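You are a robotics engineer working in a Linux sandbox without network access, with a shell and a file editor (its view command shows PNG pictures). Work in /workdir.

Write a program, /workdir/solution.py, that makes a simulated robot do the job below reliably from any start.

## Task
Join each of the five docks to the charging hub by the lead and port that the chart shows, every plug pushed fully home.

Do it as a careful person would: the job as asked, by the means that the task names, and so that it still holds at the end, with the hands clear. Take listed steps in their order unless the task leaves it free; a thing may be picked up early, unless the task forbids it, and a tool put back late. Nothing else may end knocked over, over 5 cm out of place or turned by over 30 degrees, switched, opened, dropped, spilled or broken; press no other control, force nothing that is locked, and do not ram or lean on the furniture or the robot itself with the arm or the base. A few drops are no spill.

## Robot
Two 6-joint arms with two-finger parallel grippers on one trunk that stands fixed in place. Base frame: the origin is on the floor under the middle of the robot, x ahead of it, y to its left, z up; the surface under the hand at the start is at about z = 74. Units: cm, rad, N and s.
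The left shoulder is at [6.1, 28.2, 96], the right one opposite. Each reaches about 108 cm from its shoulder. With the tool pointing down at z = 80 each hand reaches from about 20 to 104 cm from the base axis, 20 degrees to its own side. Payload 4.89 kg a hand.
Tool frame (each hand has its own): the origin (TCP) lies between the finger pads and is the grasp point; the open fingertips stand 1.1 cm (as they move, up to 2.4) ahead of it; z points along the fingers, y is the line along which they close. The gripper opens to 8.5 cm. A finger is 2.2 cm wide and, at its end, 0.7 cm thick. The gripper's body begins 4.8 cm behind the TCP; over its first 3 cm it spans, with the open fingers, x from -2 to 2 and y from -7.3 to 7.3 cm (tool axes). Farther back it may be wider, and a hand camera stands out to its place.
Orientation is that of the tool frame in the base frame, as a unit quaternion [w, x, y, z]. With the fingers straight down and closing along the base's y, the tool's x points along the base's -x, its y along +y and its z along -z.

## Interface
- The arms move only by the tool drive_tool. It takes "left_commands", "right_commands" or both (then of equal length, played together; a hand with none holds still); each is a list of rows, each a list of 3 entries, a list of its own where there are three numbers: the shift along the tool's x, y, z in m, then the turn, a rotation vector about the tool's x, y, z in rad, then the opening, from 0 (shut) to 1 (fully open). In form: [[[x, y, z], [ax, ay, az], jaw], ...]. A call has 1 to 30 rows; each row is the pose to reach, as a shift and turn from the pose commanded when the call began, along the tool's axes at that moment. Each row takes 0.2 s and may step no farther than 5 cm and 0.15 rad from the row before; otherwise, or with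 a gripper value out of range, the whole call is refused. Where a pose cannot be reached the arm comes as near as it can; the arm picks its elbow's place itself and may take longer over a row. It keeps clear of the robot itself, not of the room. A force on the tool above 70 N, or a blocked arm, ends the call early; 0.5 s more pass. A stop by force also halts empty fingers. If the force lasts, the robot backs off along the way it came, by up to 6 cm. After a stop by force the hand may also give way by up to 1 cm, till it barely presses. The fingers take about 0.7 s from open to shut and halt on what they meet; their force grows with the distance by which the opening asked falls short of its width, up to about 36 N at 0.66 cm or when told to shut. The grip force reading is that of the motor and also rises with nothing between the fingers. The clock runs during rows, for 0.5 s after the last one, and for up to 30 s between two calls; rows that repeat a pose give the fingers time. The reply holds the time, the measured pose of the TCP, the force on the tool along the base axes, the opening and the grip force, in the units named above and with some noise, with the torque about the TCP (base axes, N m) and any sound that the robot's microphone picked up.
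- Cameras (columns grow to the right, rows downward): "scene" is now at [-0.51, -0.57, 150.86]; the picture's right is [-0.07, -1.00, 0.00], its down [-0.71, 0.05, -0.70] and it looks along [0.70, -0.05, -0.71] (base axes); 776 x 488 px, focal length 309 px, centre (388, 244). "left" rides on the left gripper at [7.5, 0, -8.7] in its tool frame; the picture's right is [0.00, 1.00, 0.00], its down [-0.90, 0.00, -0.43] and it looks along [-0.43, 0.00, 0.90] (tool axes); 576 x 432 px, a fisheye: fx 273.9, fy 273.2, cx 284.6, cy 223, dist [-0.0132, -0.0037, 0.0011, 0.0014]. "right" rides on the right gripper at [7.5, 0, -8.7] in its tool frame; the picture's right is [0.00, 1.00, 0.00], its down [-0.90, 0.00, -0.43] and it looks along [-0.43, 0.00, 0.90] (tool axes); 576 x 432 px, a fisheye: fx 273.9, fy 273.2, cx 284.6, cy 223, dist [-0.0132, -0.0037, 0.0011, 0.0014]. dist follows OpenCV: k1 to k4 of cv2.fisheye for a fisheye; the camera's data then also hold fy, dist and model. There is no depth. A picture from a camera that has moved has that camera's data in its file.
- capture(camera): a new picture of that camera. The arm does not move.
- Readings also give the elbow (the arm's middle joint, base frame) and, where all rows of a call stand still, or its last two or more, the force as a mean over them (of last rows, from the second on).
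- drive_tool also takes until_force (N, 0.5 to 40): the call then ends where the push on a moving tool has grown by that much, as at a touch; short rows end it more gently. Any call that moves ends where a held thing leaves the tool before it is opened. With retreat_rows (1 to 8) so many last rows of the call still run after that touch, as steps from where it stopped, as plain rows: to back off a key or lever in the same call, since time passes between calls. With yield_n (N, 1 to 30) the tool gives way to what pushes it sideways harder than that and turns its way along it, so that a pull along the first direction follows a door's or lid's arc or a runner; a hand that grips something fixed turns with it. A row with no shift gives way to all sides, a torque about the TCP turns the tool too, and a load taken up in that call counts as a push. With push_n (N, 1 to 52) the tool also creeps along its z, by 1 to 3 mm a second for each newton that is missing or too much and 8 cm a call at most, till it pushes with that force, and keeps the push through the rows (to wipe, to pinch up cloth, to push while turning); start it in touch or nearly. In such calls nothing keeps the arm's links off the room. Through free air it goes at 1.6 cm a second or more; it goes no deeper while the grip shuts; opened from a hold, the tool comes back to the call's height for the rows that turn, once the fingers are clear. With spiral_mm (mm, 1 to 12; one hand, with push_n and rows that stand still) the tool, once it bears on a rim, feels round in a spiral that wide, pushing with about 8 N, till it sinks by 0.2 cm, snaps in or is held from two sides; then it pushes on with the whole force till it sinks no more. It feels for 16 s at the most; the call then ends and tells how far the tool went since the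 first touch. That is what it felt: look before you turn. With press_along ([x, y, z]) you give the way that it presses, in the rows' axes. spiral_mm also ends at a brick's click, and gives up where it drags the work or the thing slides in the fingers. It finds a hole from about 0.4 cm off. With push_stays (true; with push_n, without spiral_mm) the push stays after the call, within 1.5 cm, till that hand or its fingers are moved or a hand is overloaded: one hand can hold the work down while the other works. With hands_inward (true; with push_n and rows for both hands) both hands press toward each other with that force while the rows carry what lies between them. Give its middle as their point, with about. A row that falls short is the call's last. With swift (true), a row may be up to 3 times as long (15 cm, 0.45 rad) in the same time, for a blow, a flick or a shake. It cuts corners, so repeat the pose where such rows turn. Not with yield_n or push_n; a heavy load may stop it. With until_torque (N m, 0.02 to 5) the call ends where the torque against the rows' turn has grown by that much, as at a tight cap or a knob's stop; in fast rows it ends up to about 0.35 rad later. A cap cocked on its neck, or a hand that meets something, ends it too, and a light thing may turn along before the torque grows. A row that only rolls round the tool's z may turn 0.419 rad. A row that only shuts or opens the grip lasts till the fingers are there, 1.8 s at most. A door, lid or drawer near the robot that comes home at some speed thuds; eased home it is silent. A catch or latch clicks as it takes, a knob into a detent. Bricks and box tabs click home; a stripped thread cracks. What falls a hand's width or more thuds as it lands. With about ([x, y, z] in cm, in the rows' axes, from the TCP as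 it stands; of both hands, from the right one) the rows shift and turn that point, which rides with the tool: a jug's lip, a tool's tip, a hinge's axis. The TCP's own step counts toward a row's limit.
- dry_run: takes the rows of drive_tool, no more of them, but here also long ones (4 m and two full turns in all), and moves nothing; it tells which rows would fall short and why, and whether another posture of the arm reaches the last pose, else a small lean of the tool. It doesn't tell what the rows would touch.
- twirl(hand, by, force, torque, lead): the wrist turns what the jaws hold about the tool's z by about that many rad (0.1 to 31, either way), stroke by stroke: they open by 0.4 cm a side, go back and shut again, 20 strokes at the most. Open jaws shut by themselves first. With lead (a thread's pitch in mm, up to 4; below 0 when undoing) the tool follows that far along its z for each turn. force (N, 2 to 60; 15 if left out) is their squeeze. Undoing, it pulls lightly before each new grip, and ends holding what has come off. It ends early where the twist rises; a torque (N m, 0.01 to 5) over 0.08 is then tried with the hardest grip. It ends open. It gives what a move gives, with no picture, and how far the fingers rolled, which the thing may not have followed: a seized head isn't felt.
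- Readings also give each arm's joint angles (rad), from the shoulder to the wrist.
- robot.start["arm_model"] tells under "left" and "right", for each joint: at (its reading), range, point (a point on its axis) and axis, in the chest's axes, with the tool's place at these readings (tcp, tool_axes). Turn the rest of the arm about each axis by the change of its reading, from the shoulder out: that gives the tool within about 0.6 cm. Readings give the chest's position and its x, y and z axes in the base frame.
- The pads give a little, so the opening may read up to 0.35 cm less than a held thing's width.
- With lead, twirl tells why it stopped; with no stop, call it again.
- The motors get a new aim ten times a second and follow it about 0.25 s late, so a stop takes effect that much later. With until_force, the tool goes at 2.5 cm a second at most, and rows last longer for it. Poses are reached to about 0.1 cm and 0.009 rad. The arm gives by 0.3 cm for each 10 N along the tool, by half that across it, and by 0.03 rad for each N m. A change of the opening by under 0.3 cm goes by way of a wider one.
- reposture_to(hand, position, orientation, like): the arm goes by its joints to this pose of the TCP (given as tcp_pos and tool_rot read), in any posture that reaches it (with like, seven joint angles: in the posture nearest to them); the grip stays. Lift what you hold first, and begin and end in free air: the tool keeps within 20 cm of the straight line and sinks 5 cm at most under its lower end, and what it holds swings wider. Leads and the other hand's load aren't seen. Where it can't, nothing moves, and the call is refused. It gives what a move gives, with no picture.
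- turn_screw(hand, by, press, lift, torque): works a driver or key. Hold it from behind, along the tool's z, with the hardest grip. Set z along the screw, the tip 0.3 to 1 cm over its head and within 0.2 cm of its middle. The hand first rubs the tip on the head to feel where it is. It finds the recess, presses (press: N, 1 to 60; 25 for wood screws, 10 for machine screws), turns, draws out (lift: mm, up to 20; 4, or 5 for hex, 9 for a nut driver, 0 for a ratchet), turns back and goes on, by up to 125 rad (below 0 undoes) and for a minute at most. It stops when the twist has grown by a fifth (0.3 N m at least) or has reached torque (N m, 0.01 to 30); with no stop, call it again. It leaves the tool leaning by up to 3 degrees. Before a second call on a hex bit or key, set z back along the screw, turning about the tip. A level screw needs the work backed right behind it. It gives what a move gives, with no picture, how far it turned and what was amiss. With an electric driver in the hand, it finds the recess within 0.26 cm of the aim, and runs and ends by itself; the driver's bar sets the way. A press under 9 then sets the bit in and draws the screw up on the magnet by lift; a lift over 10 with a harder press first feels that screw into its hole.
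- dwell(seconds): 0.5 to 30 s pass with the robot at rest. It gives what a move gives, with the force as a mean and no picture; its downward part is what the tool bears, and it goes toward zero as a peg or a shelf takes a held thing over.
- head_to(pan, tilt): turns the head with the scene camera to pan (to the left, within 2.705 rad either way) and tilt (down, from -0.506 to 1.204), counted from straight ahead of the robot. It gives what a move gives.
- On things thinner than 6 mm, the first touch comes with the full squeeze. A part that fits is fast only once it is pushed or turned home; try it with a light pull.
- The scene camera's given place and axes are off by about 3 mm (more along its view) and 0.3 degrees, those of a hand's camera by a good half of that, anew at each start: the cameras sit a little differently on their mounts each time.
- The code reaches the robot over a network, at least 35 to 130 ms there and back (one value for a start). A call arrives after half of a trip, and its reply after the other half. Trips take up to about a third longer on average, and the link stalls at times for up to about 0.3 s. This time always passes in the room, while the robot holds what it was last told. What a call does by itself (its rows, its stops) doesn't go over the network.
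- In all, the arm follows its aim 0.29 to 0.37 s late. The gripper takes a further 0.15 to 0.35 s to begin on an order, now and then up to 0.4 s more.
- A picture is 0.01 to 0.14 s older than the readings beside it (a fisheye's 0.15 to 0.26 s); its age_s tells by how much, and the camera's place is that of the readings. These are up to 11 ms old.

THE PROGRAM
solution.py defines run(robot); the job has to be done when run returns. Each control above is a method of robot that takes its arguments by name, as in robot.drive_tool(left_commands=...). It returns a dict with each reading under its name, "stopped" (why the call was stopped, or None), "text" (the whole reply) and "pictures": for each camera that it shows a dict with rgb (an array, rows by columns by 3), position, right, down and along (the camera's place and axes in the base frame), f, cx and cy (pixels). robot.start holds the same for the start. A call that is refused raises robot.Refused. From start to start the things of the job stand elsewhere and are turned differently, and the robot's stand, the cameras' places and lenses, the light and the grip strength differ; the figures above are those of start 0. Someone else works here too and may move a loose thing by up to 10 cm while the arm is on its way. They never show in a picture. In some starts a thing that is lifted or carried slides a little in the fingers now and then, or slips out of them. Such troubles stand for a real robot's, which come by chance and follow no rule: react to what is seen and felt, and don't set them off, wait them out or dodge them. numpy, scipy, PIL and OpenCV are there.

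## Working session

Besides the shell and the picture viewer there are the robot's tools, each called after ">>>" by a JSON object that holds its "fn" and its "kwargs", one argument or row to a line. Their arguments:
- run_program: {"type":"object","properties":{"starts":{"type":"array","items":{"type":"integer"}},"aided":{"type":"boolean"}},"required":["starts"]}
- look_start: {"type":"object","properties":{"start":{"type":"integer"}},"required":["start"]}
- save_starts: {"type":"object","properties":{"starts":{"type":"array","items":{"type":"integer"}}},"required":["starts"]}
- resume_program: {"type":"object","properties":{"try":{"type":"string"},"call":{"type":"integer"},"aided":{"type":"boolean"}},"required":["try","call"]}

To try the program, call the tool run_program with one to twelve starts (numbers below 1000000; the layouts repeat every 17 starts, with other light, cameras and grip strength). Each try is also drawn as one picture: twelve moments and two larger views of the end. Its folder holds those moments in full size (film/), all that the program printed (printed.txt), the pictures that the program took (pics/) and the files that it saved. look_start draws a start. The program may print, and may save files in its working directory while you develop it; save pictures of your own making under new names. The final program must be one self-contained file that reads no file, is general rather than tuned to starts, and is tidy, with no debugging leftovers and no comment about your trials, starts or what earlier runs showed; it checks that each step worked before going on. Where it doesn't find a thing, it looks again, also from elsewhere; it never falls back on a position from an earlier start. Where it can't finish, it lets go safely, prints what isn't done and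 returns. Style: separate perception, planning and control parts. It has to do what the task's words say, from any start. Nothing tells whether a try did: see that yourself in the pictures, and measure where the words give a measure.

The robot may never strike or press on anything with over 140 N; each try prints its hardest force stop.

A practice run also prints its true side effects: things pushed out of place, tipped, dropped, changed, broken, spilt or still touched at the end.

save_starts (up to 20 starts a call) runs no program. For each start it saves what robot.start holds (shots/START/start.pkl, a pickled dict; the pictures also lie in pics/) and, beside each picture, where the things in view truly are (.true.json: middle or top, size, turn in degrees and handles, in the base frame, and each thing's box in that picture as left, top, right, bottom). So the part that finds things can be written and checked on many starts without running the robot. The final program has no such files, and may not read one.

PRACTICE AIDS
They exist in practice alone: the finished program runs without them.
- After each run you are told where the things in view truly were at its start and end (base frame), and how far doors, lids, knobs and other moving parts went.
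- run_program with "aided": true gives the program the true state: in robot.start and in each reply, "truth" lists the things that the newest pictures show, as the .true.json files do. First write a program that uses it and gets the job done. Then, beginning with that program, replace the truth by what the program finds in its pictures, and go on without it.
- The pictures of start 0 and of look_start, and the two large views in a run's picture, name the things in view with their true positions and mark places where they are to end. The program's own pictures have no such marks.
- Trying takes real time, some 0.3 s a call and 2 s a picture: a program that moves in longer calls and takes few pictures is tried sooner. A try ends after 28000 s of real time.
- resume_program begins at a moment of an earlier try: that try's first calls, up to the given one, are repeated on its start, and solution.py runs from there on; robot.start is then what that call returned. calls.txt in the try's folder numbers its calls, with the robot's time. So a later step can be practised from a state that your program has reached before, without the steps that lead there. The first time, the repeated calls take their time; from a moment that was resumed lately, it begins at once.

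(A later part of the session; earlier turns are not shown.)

```bash
cd /workdir; cat > solution.py <<'E'
import numpy as np, pickle
from scipy.spatial.transform import Rotation as Rot

def qR(q): return Rot.from_quat([q[1],q[2],q[3],q[0]]).as_matrix()
def toolR(yaw,pitch):
    R0=np.diag([-1.,1,-1])
    return Rot.from_euler('z',yaw).as_matrix()@Rot.from_euler('y',-pitch).as_matrix()@R0
class Arm:
    def __init__(s,robot,side):
        s.r=robot;s.side=side;s.p=np.array(robot.start[side+'_tcp_pos'],float);s.R=qR(robot.start[side+'_tool_rot']);s.jaw=1.
    def go(s,p,R,jaw=None,step=4.,**kw):
        if jaw is None: jaw=s.jaw
        d=s.R.T@(np.array(p)-s.p); rv=Rot.from_matrix(s.R.T@R).as_rotvec()
        n=int(max(1,np.ceil(np.linalg.norm(d)/step),np.ceil(np.linalg.norm(rv)/0.14)))
        rows=[[list(d*k/n/100),list(rv*k/n),jaw] for k in range(1,n+1)]
        rows+= [rows[-1]]*2
        o=s.r.drive_tool(**{s.side+'_commands':rows},**kw)
        s.p=np.array(p,float);s.R=R;s.jaw=jaw
        print('go',np.round(p,2),o[s.side+'_tcp_pos'],o['stopped'],list(o.get('pictures',{}).keys()))
        return o
def run(robot):
    L=Arm(robot,'left');R=Arm(robot,'right')
    o=R.go([45,-45,105],toolR(0,0))
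    print(o['text'])
    o=robot.capture(camera='scene'); print(o['text'])
    for y in (28,14,0):
        L.go([74,y,88],toolR(0,0.45))
        robot.capture(camera='left')
    for y in (0,14,28):
        L.go([80,y,80],toolR(0,0.45))
        robot.capture(camera='left')
    L.go([78,34.3,80],toolR(0.14,0.0))
    robot.capture(camera='left')
    L.go([79,26.3,78],toolR(0.14,0.4))
    robot.capture(camera='left')
    L.go([55,40,100],toolR(0,0))
    for y in (-28,-14,0):
        R.go([74,y,88],toolR(0,0.45))
        robot.capture(camera='right')
    for y in (0,-14,-28):
        R.go([80,y,80],toolR(0,0.45))
        robot.capture(camera='right')
    R.go([55,-40,100],toolR(0,0))
E
```

```text
(no output)
```

>>> {"fn": "run_program", "kwargs": {
  "starts": [0],
  "aided": true
}}

```text
start 0: the program ran to its end; ended at 38 s after 32 calls; force stops 0; side effects: none; picture: runs/003_start0/film.png
truly, at the start (base frame, cm): yellow lead middle [61.5, 6.0, 74.2]; yellow wide plug middle [69.6, 15.5, 74.4], turned -59.0 degrees; yellow small plug middle [73.6, 8.6, 74.4], turned -59.0 degrees; blue lead middle [67.0, 28.8, 74.2]; blue wide plug middle [78.2, 34.3, 74.4], turned -82.0 degrees; blue small plug middle [79.1, 26.3, 74.4], turned -82.0 degrees; white lead middle [61.7, -20.5, 74.2]; white wide plug middle [70.3, -11.4, 74.4], turned -62.0 degrees; white small plug middle [74.0, -18.4, 74.4], turned -62.0 degrees; red lead middle [66.4, -5.2, 74.2]; red wide plug middle [77.1, 1.3, 74.4], turned -77.0 degrees; red small plug middle [78.8, -6.5, 74.4], turned -77.0 degrees; green lead middle [63.7, -32.7, 74.2]; green wide plug middle [74.8, -26.8, 74.4], turned -80.0 degrees; green small plug middle [76.0, -34.7, 74.4], turned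 -80.0 degrees
truly, at the end (base frame, cm): yellow lead middle [61.5, 6.0, 74.2]; yellow wide plug middle [69.6, 15.5, 74.4], turned -59.0 degrees; yellow small plug middle [73.6, 8.6, 74.4], turned -59.0 degrees; blue lead middle [67.0, 28.8, 74.2]; blue wide plug middle [78.2, 34.3, 74.4], turned -82.0 degrees; blue small plug middle [79.1, 26.3, 74.4], turned -82.0 degrees; white lead middle [61.7, -20.5, 74.2]; white wide plug middle [70.3, -11.4, 74.4], turned -62.0 degrees; white small plug middle [74.0, -18.4, 74.4], turned -62.0 degrees; red lead middle [66.4, -5.2, 74.2]; red wide plug middle [77.1, 1.3, 74.4], turned -77.0 degrees; red small plug middle [78.8, -6.5, 74.4], turned -77.0 degrees; green lead middle [63.7, -32.7, 74.2]; green wide plug middle [74.8, -26.8, 74.4], turned -80.0 degrees; green small plug middle [76.0, -34.7, 74.4], turned -80.0 degrees
go [ 45 -45 105] [44.88, -44.97, 104.86] None []
t: 2.5
left_tcp_pos: [54.1, 28.93, 111.39]
left_tool_rot: [0.0, 0.0, 1.0, 0.0]
left_force: [1.3, -0.1, 0.0]
left_mean force: [-0.11, -0.15, 0.05]
left_wrist_torque: [0.0, -0.02, -0.02]
left_gripper_width: 8.5
left_finger_force: 0.0
left_joint angles: [-0.007, -0.026, 0.0, 1.67, 1.644, 1.571, -0.007]
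left_elbow: [4.9, 41.49, 138.51]
right_tcp_pos: [44.88, -44.97, 104.86]
right_tool_rot: [0.0, 0.0, 1.0, 0.0]
right_force: [0.3, 0.3, -0.4]
right_mean force: [-0.52, -0.9, -0.2]
right_wrist_torque: [-0.02, 0.03, 0.02]
right_gripper_width: 8.51
right_finger_force: 0.1
right_joint angles: [-0.428, -0.281, 0.0, 2.053, 1.77, 1.571, -0.428]
right_elbow: [-4.41, -36.58, 136.75]
right joints allow a turn about the tool's z of: [3.491, -2.618]
chest position: [0.0, -0.0, 96.0]
chest axes: [[1.0, 0.0, 0.0], [0.0, 1.0, 0.0], [0.0, 0.0, 1.0]]
head pan, tilt: [-0.07, 0.791]
taken
go [74 28 88] [74.05, 28.0, 88.01] None []
go [74 14 88] [73.97, 14.0, 87.97] None []
go [74  0 88] [74.06, 0.04, 87.88] None []
go [80  0 80] [79.99, -0.0, 80.01] None []
go [80 14 80] [79.89, 14.0, 79.98] None []
go [80 28 80] [79.92, 28.05, 80.06] None []
go [78.  34.3 80. ] [77.97, 34.25, 79.95] None []
go [79.  26.3 78. ] [78.92, 26.19, 77.97] None []
go [ 55  40 100] [54.95, 40.06, 99.95] None []
go [ 74 -28  88] [73.94, -27.97, 87.98] None []
go [ 74 -14  88] [74.02, -14.02, 88.0] None []
go [74  0 88] [73.93, 0.07, 87.97] None []
go [80  0 80] [79.94, 0.0, 79.95] None []
go [ 80 -14  80] [79.99, -14.0, 80.04] None []
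go [ 80 -28  80] [79.9, -27.99, 80.15] None []
go [ 55 -40 100] [54.97, -39.98, 100.06] None []
```

```bash
cd /workdir; ls -R runs/003_start0 | head -80; cat runs/003_start0/calls.txt | head -40; cat > mm.py <<'E'
import sys,cv2,numpy as np
out=sys.argv[1]; cols=int(sys.argv[2]); sc=float(sys.argv[3]); fs=sys.argv[4:]
ims=[]
for f in fs:
    im=cv2.imread(f); im=cv2.resize(im,None,fx=sc,fy=sc,interpolation=cv2.INTER_CUBIC if sc>1 else cv2.INTER_AREA)
    cv2.putText(im,f.split('/')[-1],(5,18),0,0.55,(0,255,255),1); ims.append(im)
h=max(i.shape[0] for i in ims);w=max(i.shape[1] for i in ims)
ims=[cv2.copyMakeBorder(i,0,h-i.shape[0],0,w-i.shape[1],cv2.BORDER_CONSTANT) for i in ims]
while len(ims)%cols: ims.append(ims[0]*0)
cv2.imwrite(out,np.vstack([np.hstack(ims[i:i+cols]) for i in range(0,len(ims),cols)]))
E
python3 mm.py v/a.png 3 1.1 $(ls runs/003_start0/pics/*left.png | tail -n +1 | head -9)
```

```text
runs/003_start0:
calls.txt
film
film.png
pics
printed.txt
solution.py

runs/003_start0/film:
00_0s.png
01_3s.png
02_3s.png
03_9s.png
04_15s.png
05_15s.png
06_22s.png
07_22s.png
08_27s.png
09_33s.png
10_33s.png
11_38s.png

runs/003_start0/pics:
000_left.json
000_left.png
000_right.json
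000_right.png
000_scene.json
000_scene.png
002_scene.json
002_scene.png
004_left.json
004_left.png
006_left.json
006_left.png
009_left.json
009_left.png
011_left.json
011_left.png
013_left.json
013_left.png
016_left.json
016_left.png
018_left.json
018_left.png
020_left.json
020_left.png
024_right.json
024_right.png
027_right.json
027_right.png
029_right.json
029_right.png
031_right.json
031_right.png
034_right.json
034_right.png
036_right.json
036_right.png
1 2.5 s drive_tool
2 2.6 s capture
3 5.4 s drive_tool
4 5.4 s capture
5 7.3 s drive_tool
6 7.4 s capture
7 9.3 s drive_tool
8 9.4 s capture
9 11.1 s drive_tool
10 11.2 s capture
11 13.1 s drive_tool
12 13.2 s capture
13 15.1 s drive_tool
14 15.2 s capture
15 17.1 s drive_tool
16 17.1 s capture
17 18.9 s drive_tool
18 18.9 s capture
19 21.9 s drive_tool
20 25.0 s drive_tool
21 25.1 s capture
22 27.0 s drive_tool
23 27.0 s capture
24 29.0 s drive_tool
25 29.0 s capture
26 30.8 s drive_tool
27 30.8 s capture
28 32.8 s drive_tool
29 32.8 s capture
30 34.8 s drive_tool
31 34.8 s capture
32 37.8 s drive_tool
```

View /workdir/v/a.png

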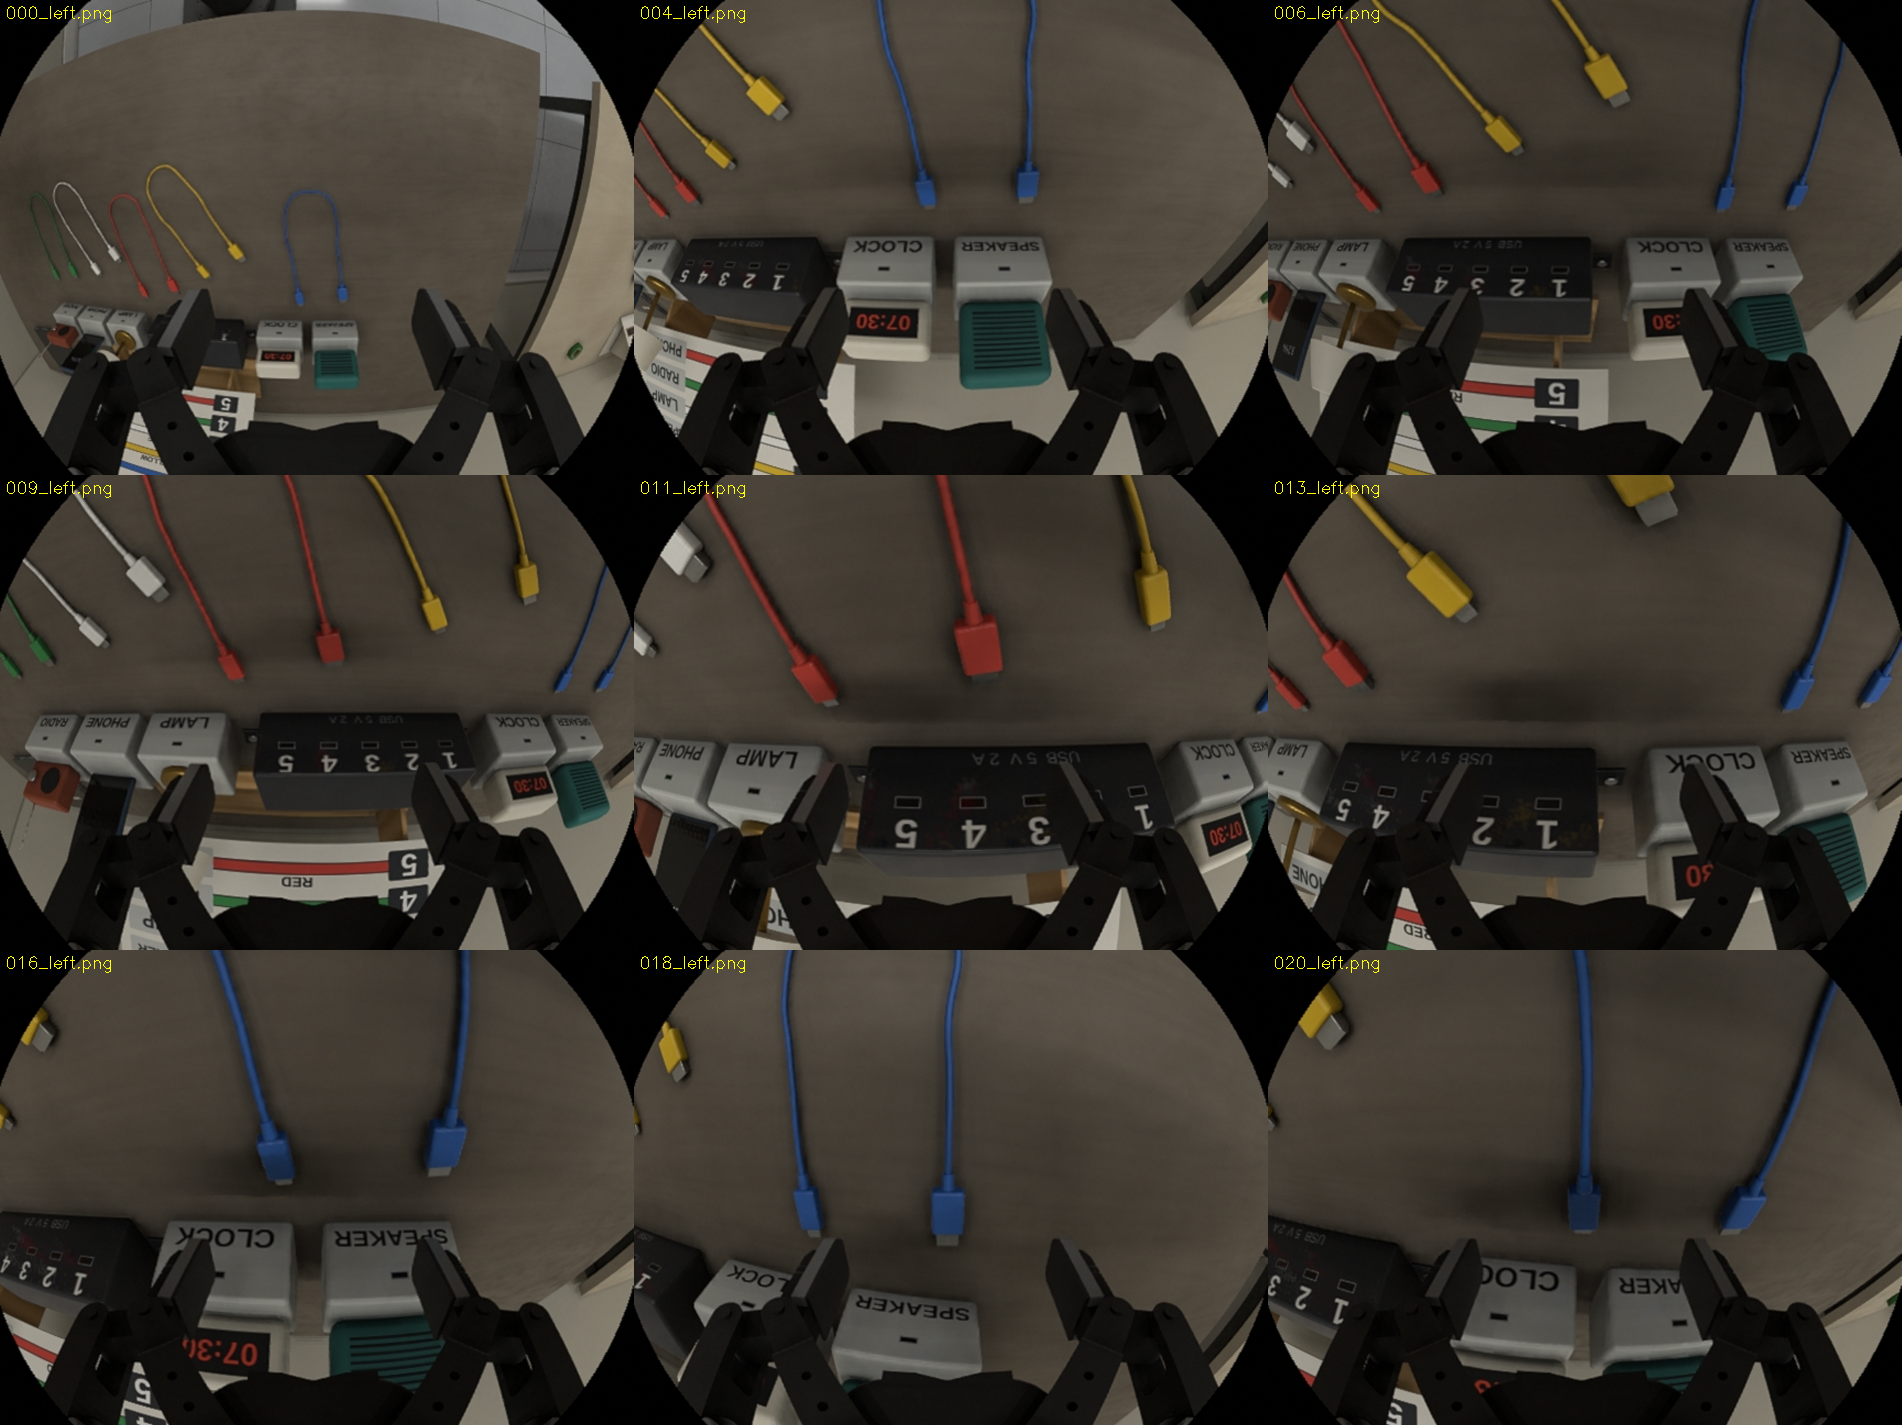

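View /workdir/runs/003_start0/film.png

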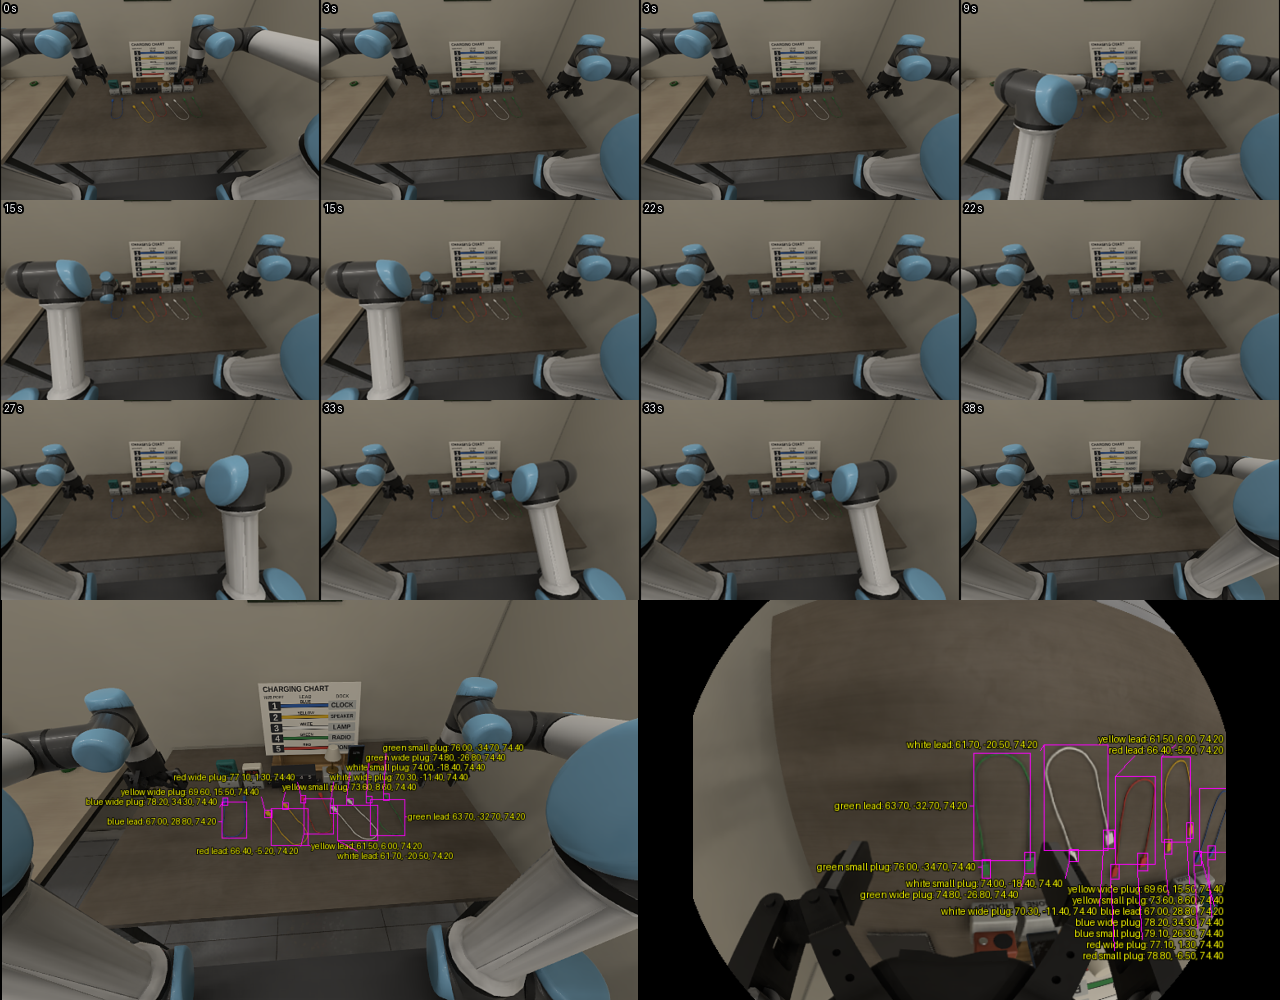

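```bash
cd /workdir; cat > lib.py <<'E'
import cv2, numpy as np, json
def load(path):
    path=path.replace('.png','')
    p=json.load(open(path+'.json'))
    p={k:(np.array(v,float) if isinstance(v,list) else v) for k,v in p.items()}
    p['rgb']=cv2.imread(path+'.png')[:,:,::-1].copy()
    return p
def axes(p):
    A=np.array([p['right'],p['down'],p['along']],float)
    u,_,vt=np.linalg.svd(A); return u@vt
def project(p,P):
    c=(np.asarray(P,float)-p['position'])@axes(p).T
    if p.get('model')=='fisheye':
        r=np.hypot(c[...,0],c[...,1]); t=np.arctan2(r,c[...,2]); k=p['dist']; t2=t*t
        td=t*(1+t2*(k[0]+t2*(k[1]+t2*(k[2]+t2*k[3])))); s=td/np.maximum(r,1e-9)
        return np.stack([p['cx']+p['f']*c[...,0]*s,p['cy']+p['fy']*c[...,1]*s],-1)
    return np.stack([p['cx']+p['f']*c[...,0]/c[...,2],p['cy']+p['f']*c[...,1]/c[...,2]],-1)
def ray(p,uv):
    uv=np.asarray(uv,float)
    x=(uv[...,0]-p['cx'])/p['f']; y=(uv[...,1]-p['cy'])/p.get('fy',p['f'])
    if p.get('model')=='fisheye':
        td=np.hypot(x,y); t=td.copy(); k=p['dist']
        for _ in range(8):
            t2=t*t; t=td/(1+t2*(k[0]+t2*(k[1]+t2*(k[2]+t2*k[3]))))
        s=np.sin(t)/np.maximum(td,1e-9); c=np.stack([x*s,y*s,np.cos(t)],-1)
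    else:
        c=np.stack([x,y,np.ones_like(x)],-1); c/=np.linalg.norm(c,axis=-1,keepdims=True)
    return c@axes(p)
def tri(obs):
    A=np.zeros((3,3));b=np.zeros(3)
    for p,uv in obs:
        d=ray(p,uv);M=np.eye(3)-np.outer(d,d);A+=M;b+=M@p['position']
    X=np.linalg.solve(A,b)
    return X,[np.round(project(p,X)-uv,2) for p,uv in obs]
def rect(p,o,u,v,nu,nv,res):
    a,b=np.meshgrid(np.arange(nu)*res,np.arange(nv)*res)
    P=np.array(o)+a[...,None]*np.array(u)+b[...,None]*np.array(v)
    uv=project(p,P).astype(np.float32)
    return cv2.remap(p['rgb'],uv[...,0],uv[...,1],cv2.INTER_CUBIC)
def save(n,im): cv2.imwrite(n,im[:,:,::-1] if im.ndim==3 else im)
E
python3 - <<'E'
from lib import *
D='runs/003_start0/pics/'
a=load(D+'011_left');b=load(D+'009_left');c=load(D+'013_left')
X,e=tri([(a,((907-634)/1.1,(802-475)/1.1)),(b,(287/1.1,(745-475)/1.1))]);print(X,e)
X,e=tri([(c,((1548-1268)/1.1,(803-475)/1.1)),(b,(446/1.1,(744-475)/1.1))]);print(X,e)
ims=[]
for n in ('009_left','011_left','013_left','016_left','031_right','034_right','036_right'):
    p=load(D+n); y0=p['position'][1]
    im=rect(p,[X[0],y0+20,84],[0,-1,0],[0,0,-1],1600,440,0.025)
    im=(255*(im/255.)**0.7).astype(np.uint8)
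    cv2.putText(im,n,(5,20),0,.7,(255,255,0),2)
    ims.append(im)
save('v/a.png',np.vstack(ims[:4]));save('v/b.png',np.vstack(ims[4:]))
E
```

```text
[84.68963341 -2.18566404 78.11164442] [array([0.5 , 0.13]), array([-0.32, -0.08])]
[84.67970724 12.17541351 78.14752233] [array([0.19, 0.58]), array([-0.13, -0.35])]
```

View /workdir/v/a.png

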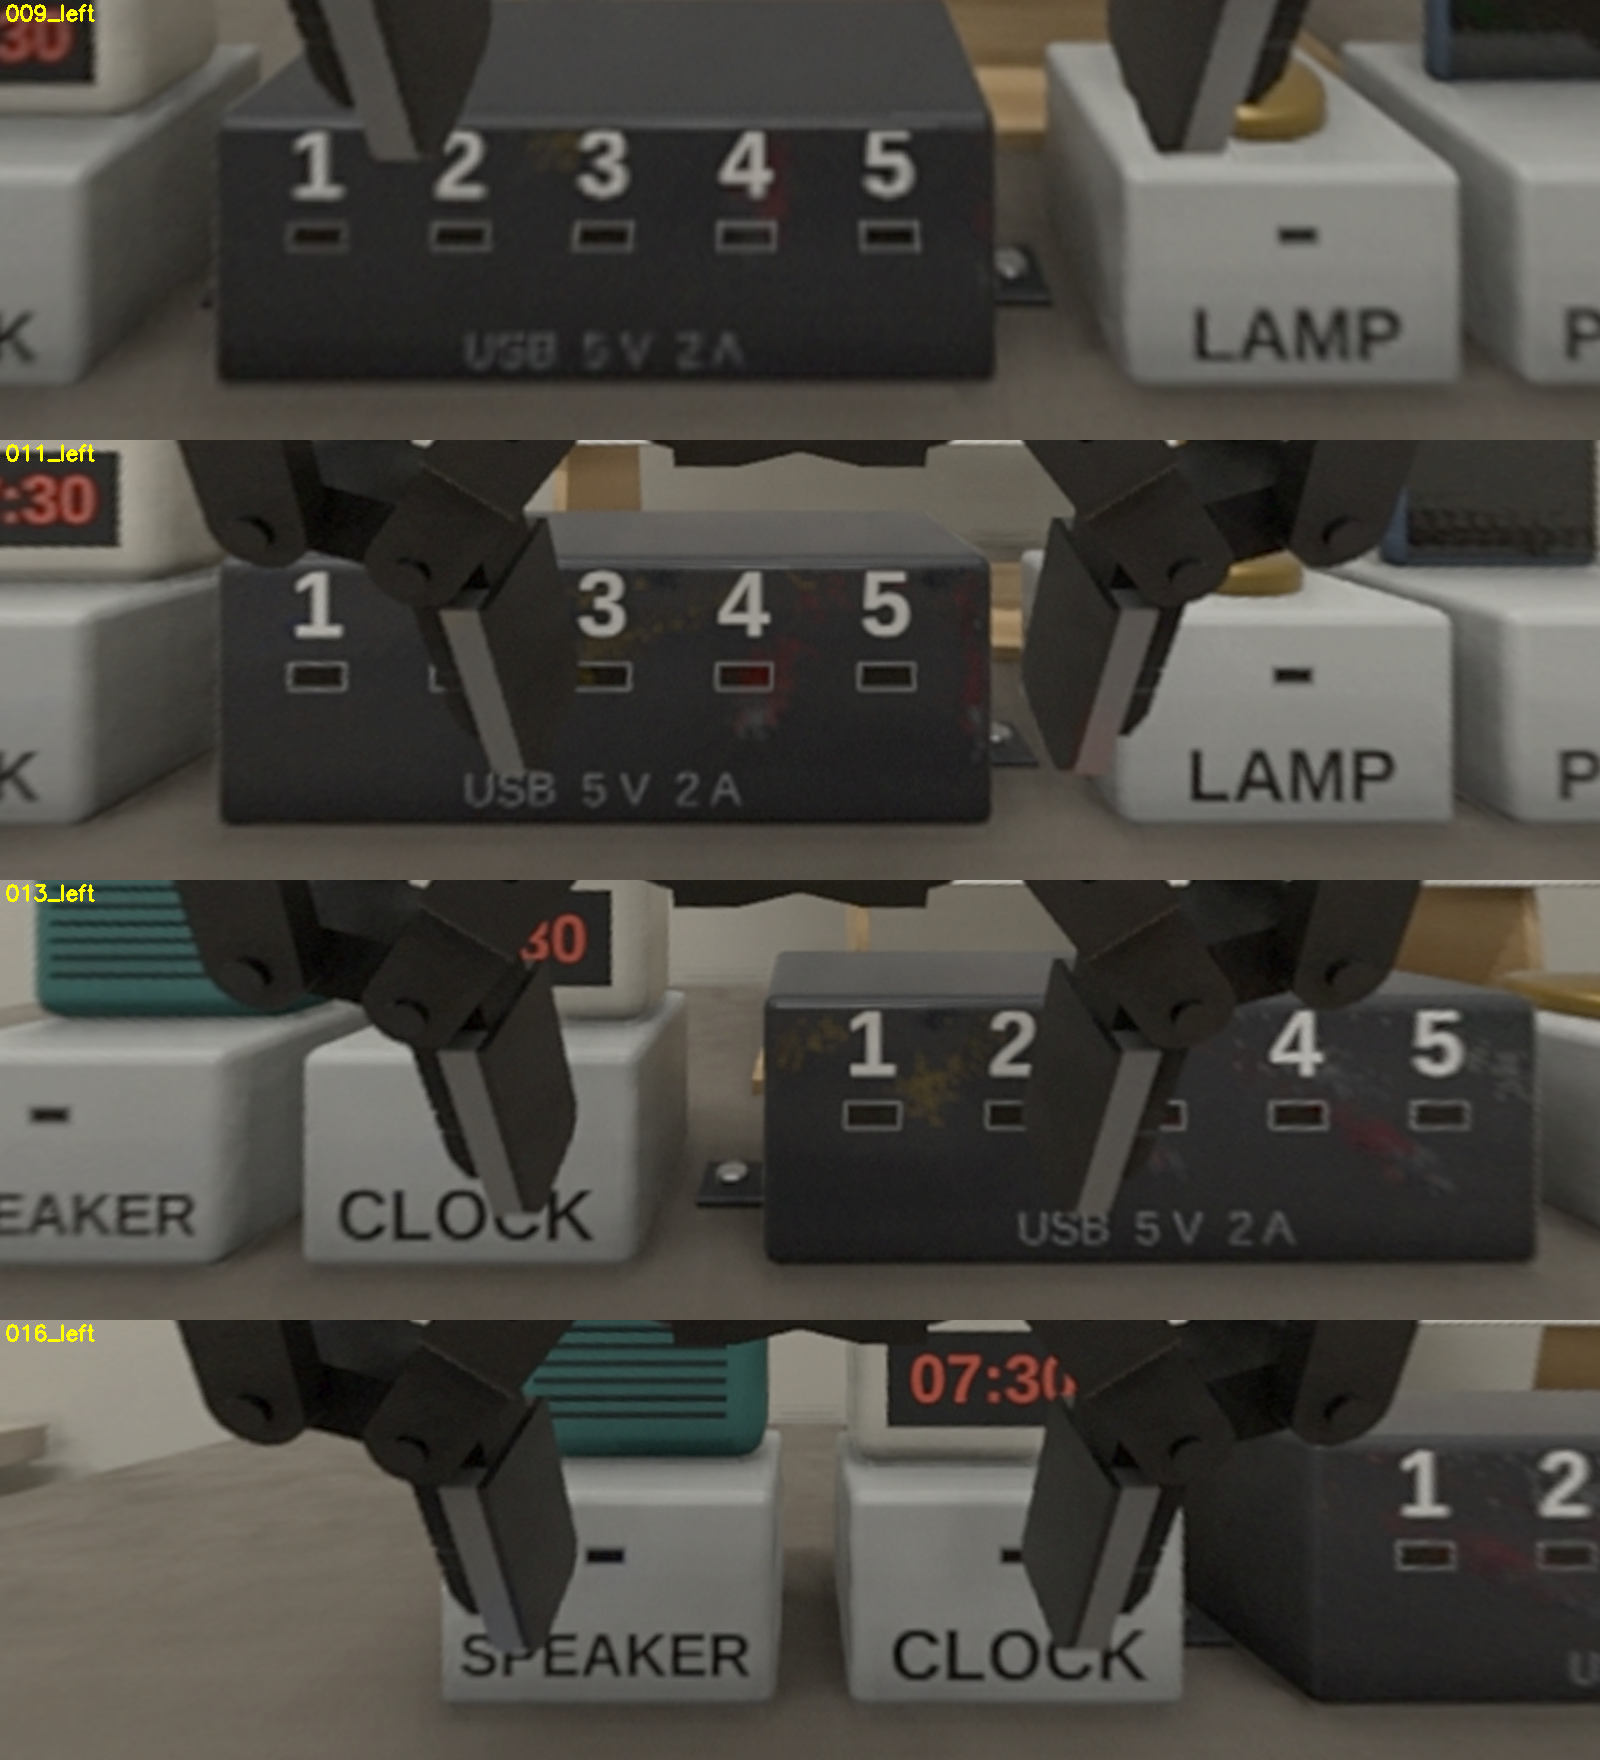

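```bash
cd /workdir; python3 - <<'E'
from lib import *
D='runs/003_start0/pics/'
ims=[]
def top(n,c,yaw,z):
    p=load(D+n); a=np.radians(yaw+90); d=np.array([np.cos(a),np.sin(a),0]); l=np.array([-d[1],d[0],0])
    o=np.array([c[0],c[1],z])+3*d+2*l
    im=rect(p,o,-l,-d,400,650,0.01); im=(255*(im/255.)**0.7).astype(np.uint8)
    for k in range(0,650,100): cv2.line(im,(0,k),(20,k),(255,255,0),1)
    for k in range(0,400,100): cv2.line(im,(k,0),(k,20),(255,255,0),1)
    cv2.putText(im,f'{n} z{z}',(25,40),0,.6,(255,255,0),1)
    return im
r1=[top('018_left',(78.2,34.3),-82,74.9),top('018_left',(78.2,34.3),-82,74.67),top('011_left',(69.6,15.5),-59,74.9),top('013_left',(69.6,15.5),-59,74.9),top('004_left',(69.6,15.5),-59,74.9)]
r2=[top('018_left',(79.1,26.3),-82,74.8),top('020_left',(79.1,26.3),-82,74.8),top('013_left',(73.6,8.6),-59,74.8),top('013_left',(73.6,8.6),-59,74.55),top('006_left',(73.6,8.6),-59,74.8)]
save('v/a.png',np.vstack([np.hstack(r1),np.hstack(r2)]))
E
python3 mm.py v/b.png 2 1.6 shots/4/pics/000_left.png shots/15/pics/000_left.png shots/13/pics/000_left.png shots/8/pics/000_left.png
```

```text
(no output)
```

View /workdir/v/a.png

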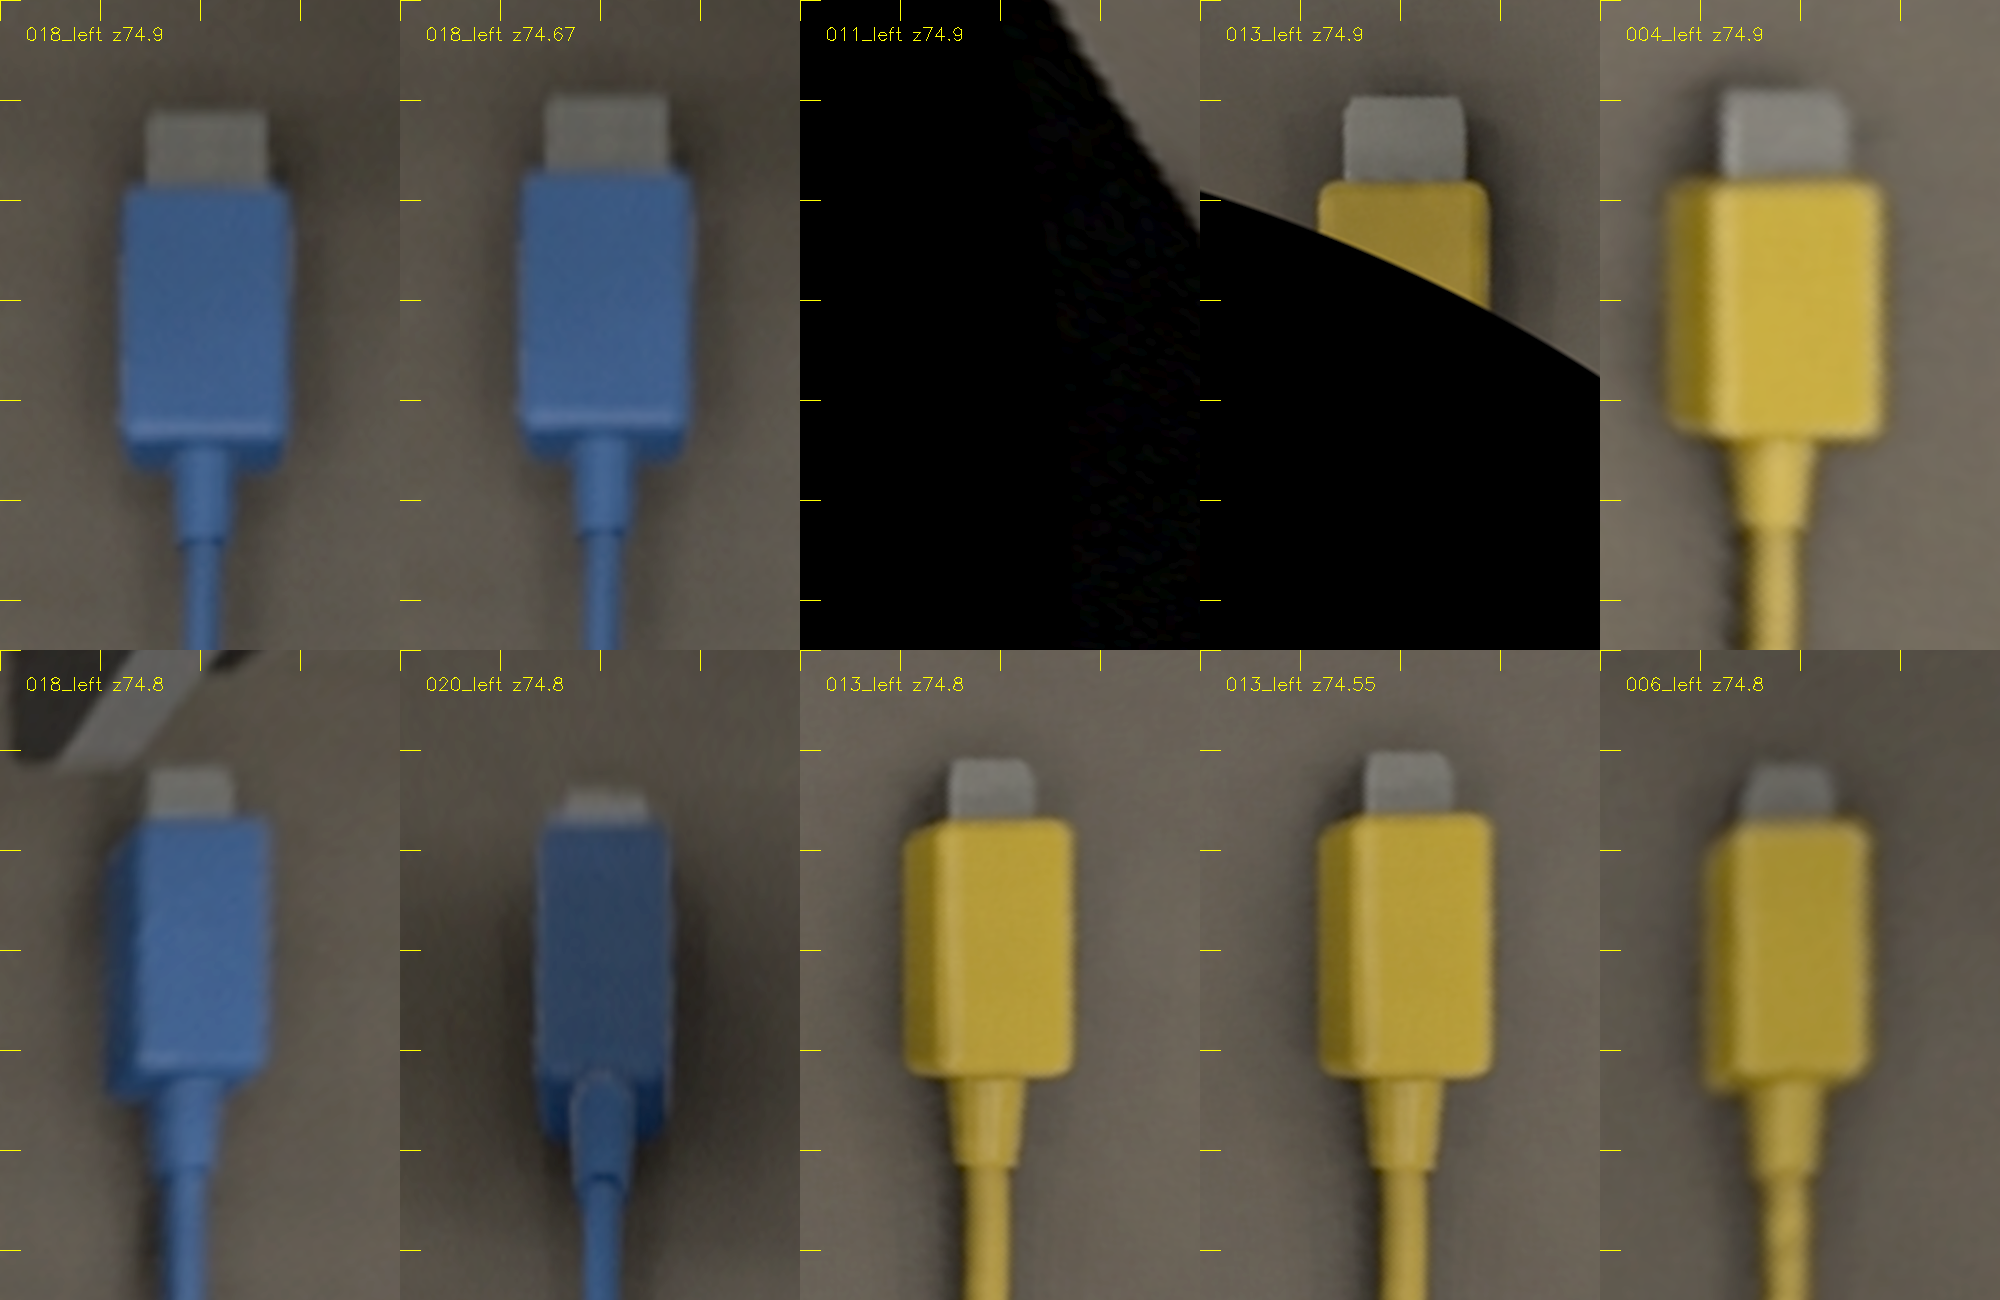

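View /workdir/v/b.png

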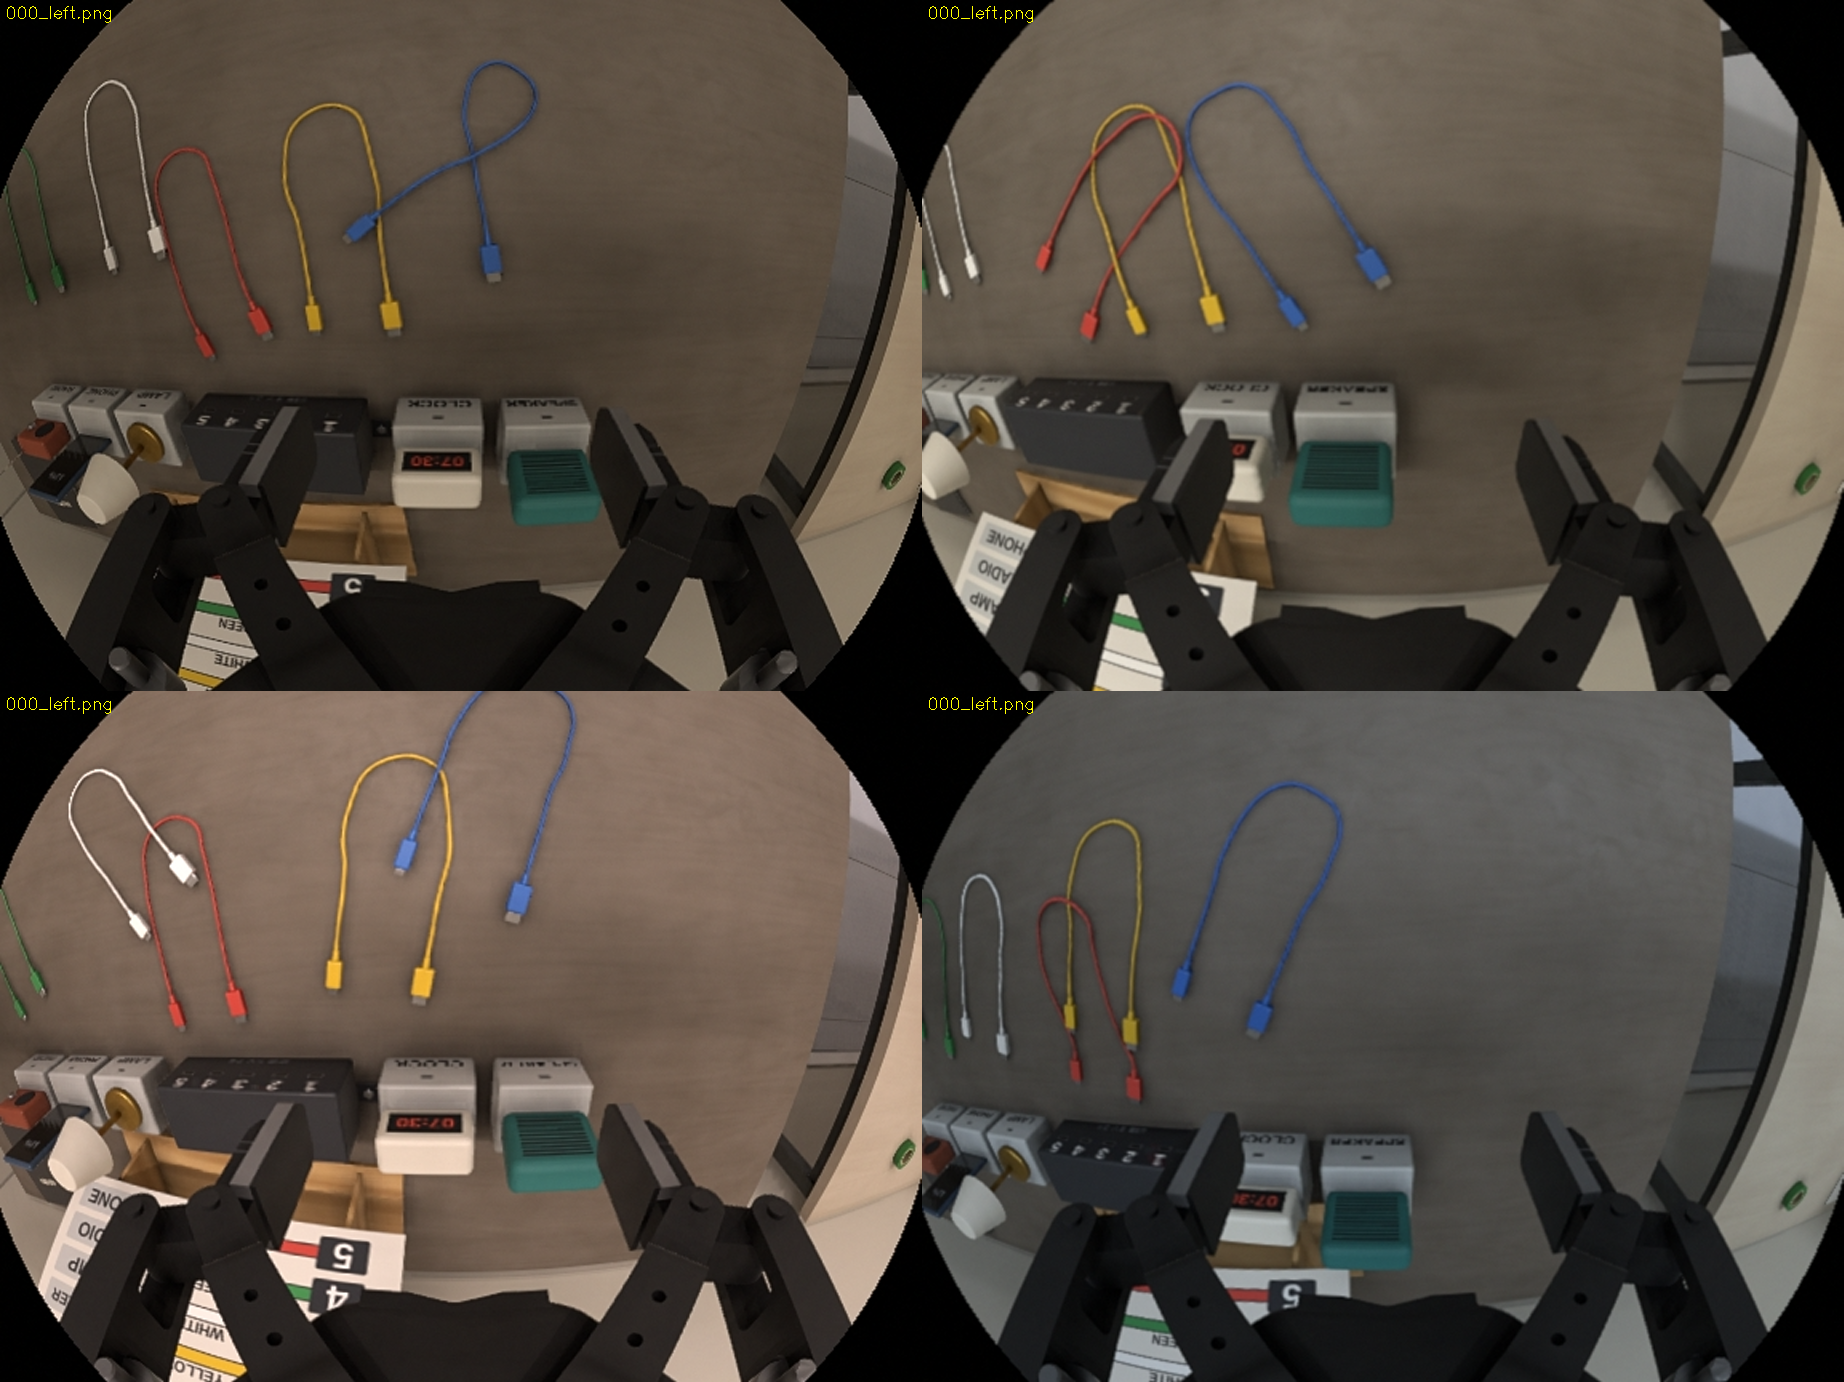

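```bash
cd /workdir; cat > exp_head.py <<'E'
import numpy as np, pickle
from scipy.spatial.transform import Rotation as Rot
np.set_printoptions(precision=3,suppress=True,linewidth=200)
def qR(q): return Rot.from_quat([q[1],q[2],q[3],q[0]]).as_matrix()
def toolR(yaw,pitch):
    R0=np.diag([-1.,1,-1])
    return Rot.from_euler('z',yaw).as_matrix()@Rot.from_euler('y',-pitch).as_matrix()@R0
class Arm:
    def __init__(s,robot,side,jaw=1.):
        s.r=robot;s.side=side;s.p=np.array(robot.start[side+'_tcp_pos'],float);s.R=qR(robot.start[side+'_tool_rot']);s.jaw=jaw
    def show(s,o,tag):
        k=s.side+'_'
        extra=[l for l in o['text'].split('\n') if not l.startswith(('left','right','chest','head','t:'))]
        s.mp=np.array(o[k+'tcp_pos']); s.mR=qR(o[k+'tool_rot'])
        print(tag,'t',o['t'],'cmd',s.p,'err',s.mp-s.p,'rot',Rot.from_matrix(s.mR@s.R.T).as_rotvec(),'F',o[k+'force'],o.get(k+'mean force'),'T',o[k+'wrist_torque'],'w',o[k+'gripper_width'],o[k+'finger_force'],extra)
    def go(s,p,R=None,jaw=None,step=4.,hold=0,tag='go',**kw):
        if jaw is None: jaw=s.jaw
        if R is None: R=s.R
        d=s.R.T@(np.array(p)-s.p); rv=Rot.from_matrix(s.R.T@R).as_rotvec()
        n=int(max(1,np.ceil(np.linalg.norm(d)/step),np.ceil(np.linalg.norm(rv)/0.14)))
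        rows=[[list(d*k/n/100),list(rv*k/n),jaw] for k in range(1,n+1)]
        rows+= [rows[-1]]*hold
        o=s.r.drive_tool(**{s.side+'_commands':rows},**kw)
        s.p=np.array(p,float);s.R=R;s.jaw=jaw
        s.show(o,tag)
        if o['stopped'] or 'push_n' in kw: s.p=s.mp.copy()
        return o
    def cap(s):
        o=s.r.capture(camera=s.side)
        if 'truth' in o:
            t=o['truth']
            s.truth=t
        return o
def truths(o):
    t=o['truth']
    return t
E
cat exp_head.py > solution.py; cat >> solution.py <<'E'
def run(robot):
    print(type(robot.start['truth']), str(robot.start['truth'])[:300])
    L=Arm(robot,'left');R=Arm(robot,'right')
    R.go([45,-45,105],toolR(0,0))
    # finger tip length
    L.go([55,40,80],toolR(0,0),jaw=0.0,hold=2)
    L.cap()
    for jaw in (0.0,0.2,0.35):
        L.go([55,40,77.2],jaw=jaw,hold=3)
        L.go([55,40,75.5],step=0.1,until_force=3,tag='touch')
        L.go(L.p,hold=3)
    pit=0.3
    L.go([55,40,78],toolR(0,pit),jaw=0.2,hold=3)
    L.go([55,40,75.5],step=0.1,until_force=3,tag='touch')
    L.go(L.p,hold=3)
    z0=L.mp[2]
    L.go([55,40,82],jaw=0.35)
    yaw=np.radians(8); d=np.array([np.cos(yaw),np.sin(yaw),0])
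    c=np.array([78.2,34.3,74.45])
    g=c-d*(0.35+1.9*np.sin(pit)); g[2]=z0+0.12
    L.go(g+[0,0,4],toolR(yaw,pit),hold=2); L.cap()
    L.go(g+[0,0,1],hold=2); L.cap()
    L.go(g,step=0.5,hold=2); L.cap()
    L.go(g,jaw=0,hold=2,tag='shut'); L.cap()
    L.go(g+[0,0,3.6],step=1,hold=2); o=L.cap(); print([t for t in o['truth'] if 'blue' in t['name']])
    off=np.array([0.35+1.9*np.sin(pit)+2.2,0,74.45-g[2]])
    port=np.array([84.68,12.18,78.05])
    L.go(port-off-[3,0,0],toolR(0,pit),step=2,hold=2); o=L.cap(); print([t for t in o['truth'] if 'blue' in t['name']])
    L.go(port-off-[1,0,0],step=2,hold=2); L.cap()
    L.go(port-off-[0.3,0,0],step=2,hold=2); L.cap()
    robot.capture(camera='scene')
    for k in range(12):
        o=L.go(L.p+[0.15,0,0],hold=3,tag='in')
        if o['left_force'][0]<-20: break
    o=L.cap(); print([t for t in o['truth'] if 'blue' in t['name']])
E
```

```text
(no output)
```

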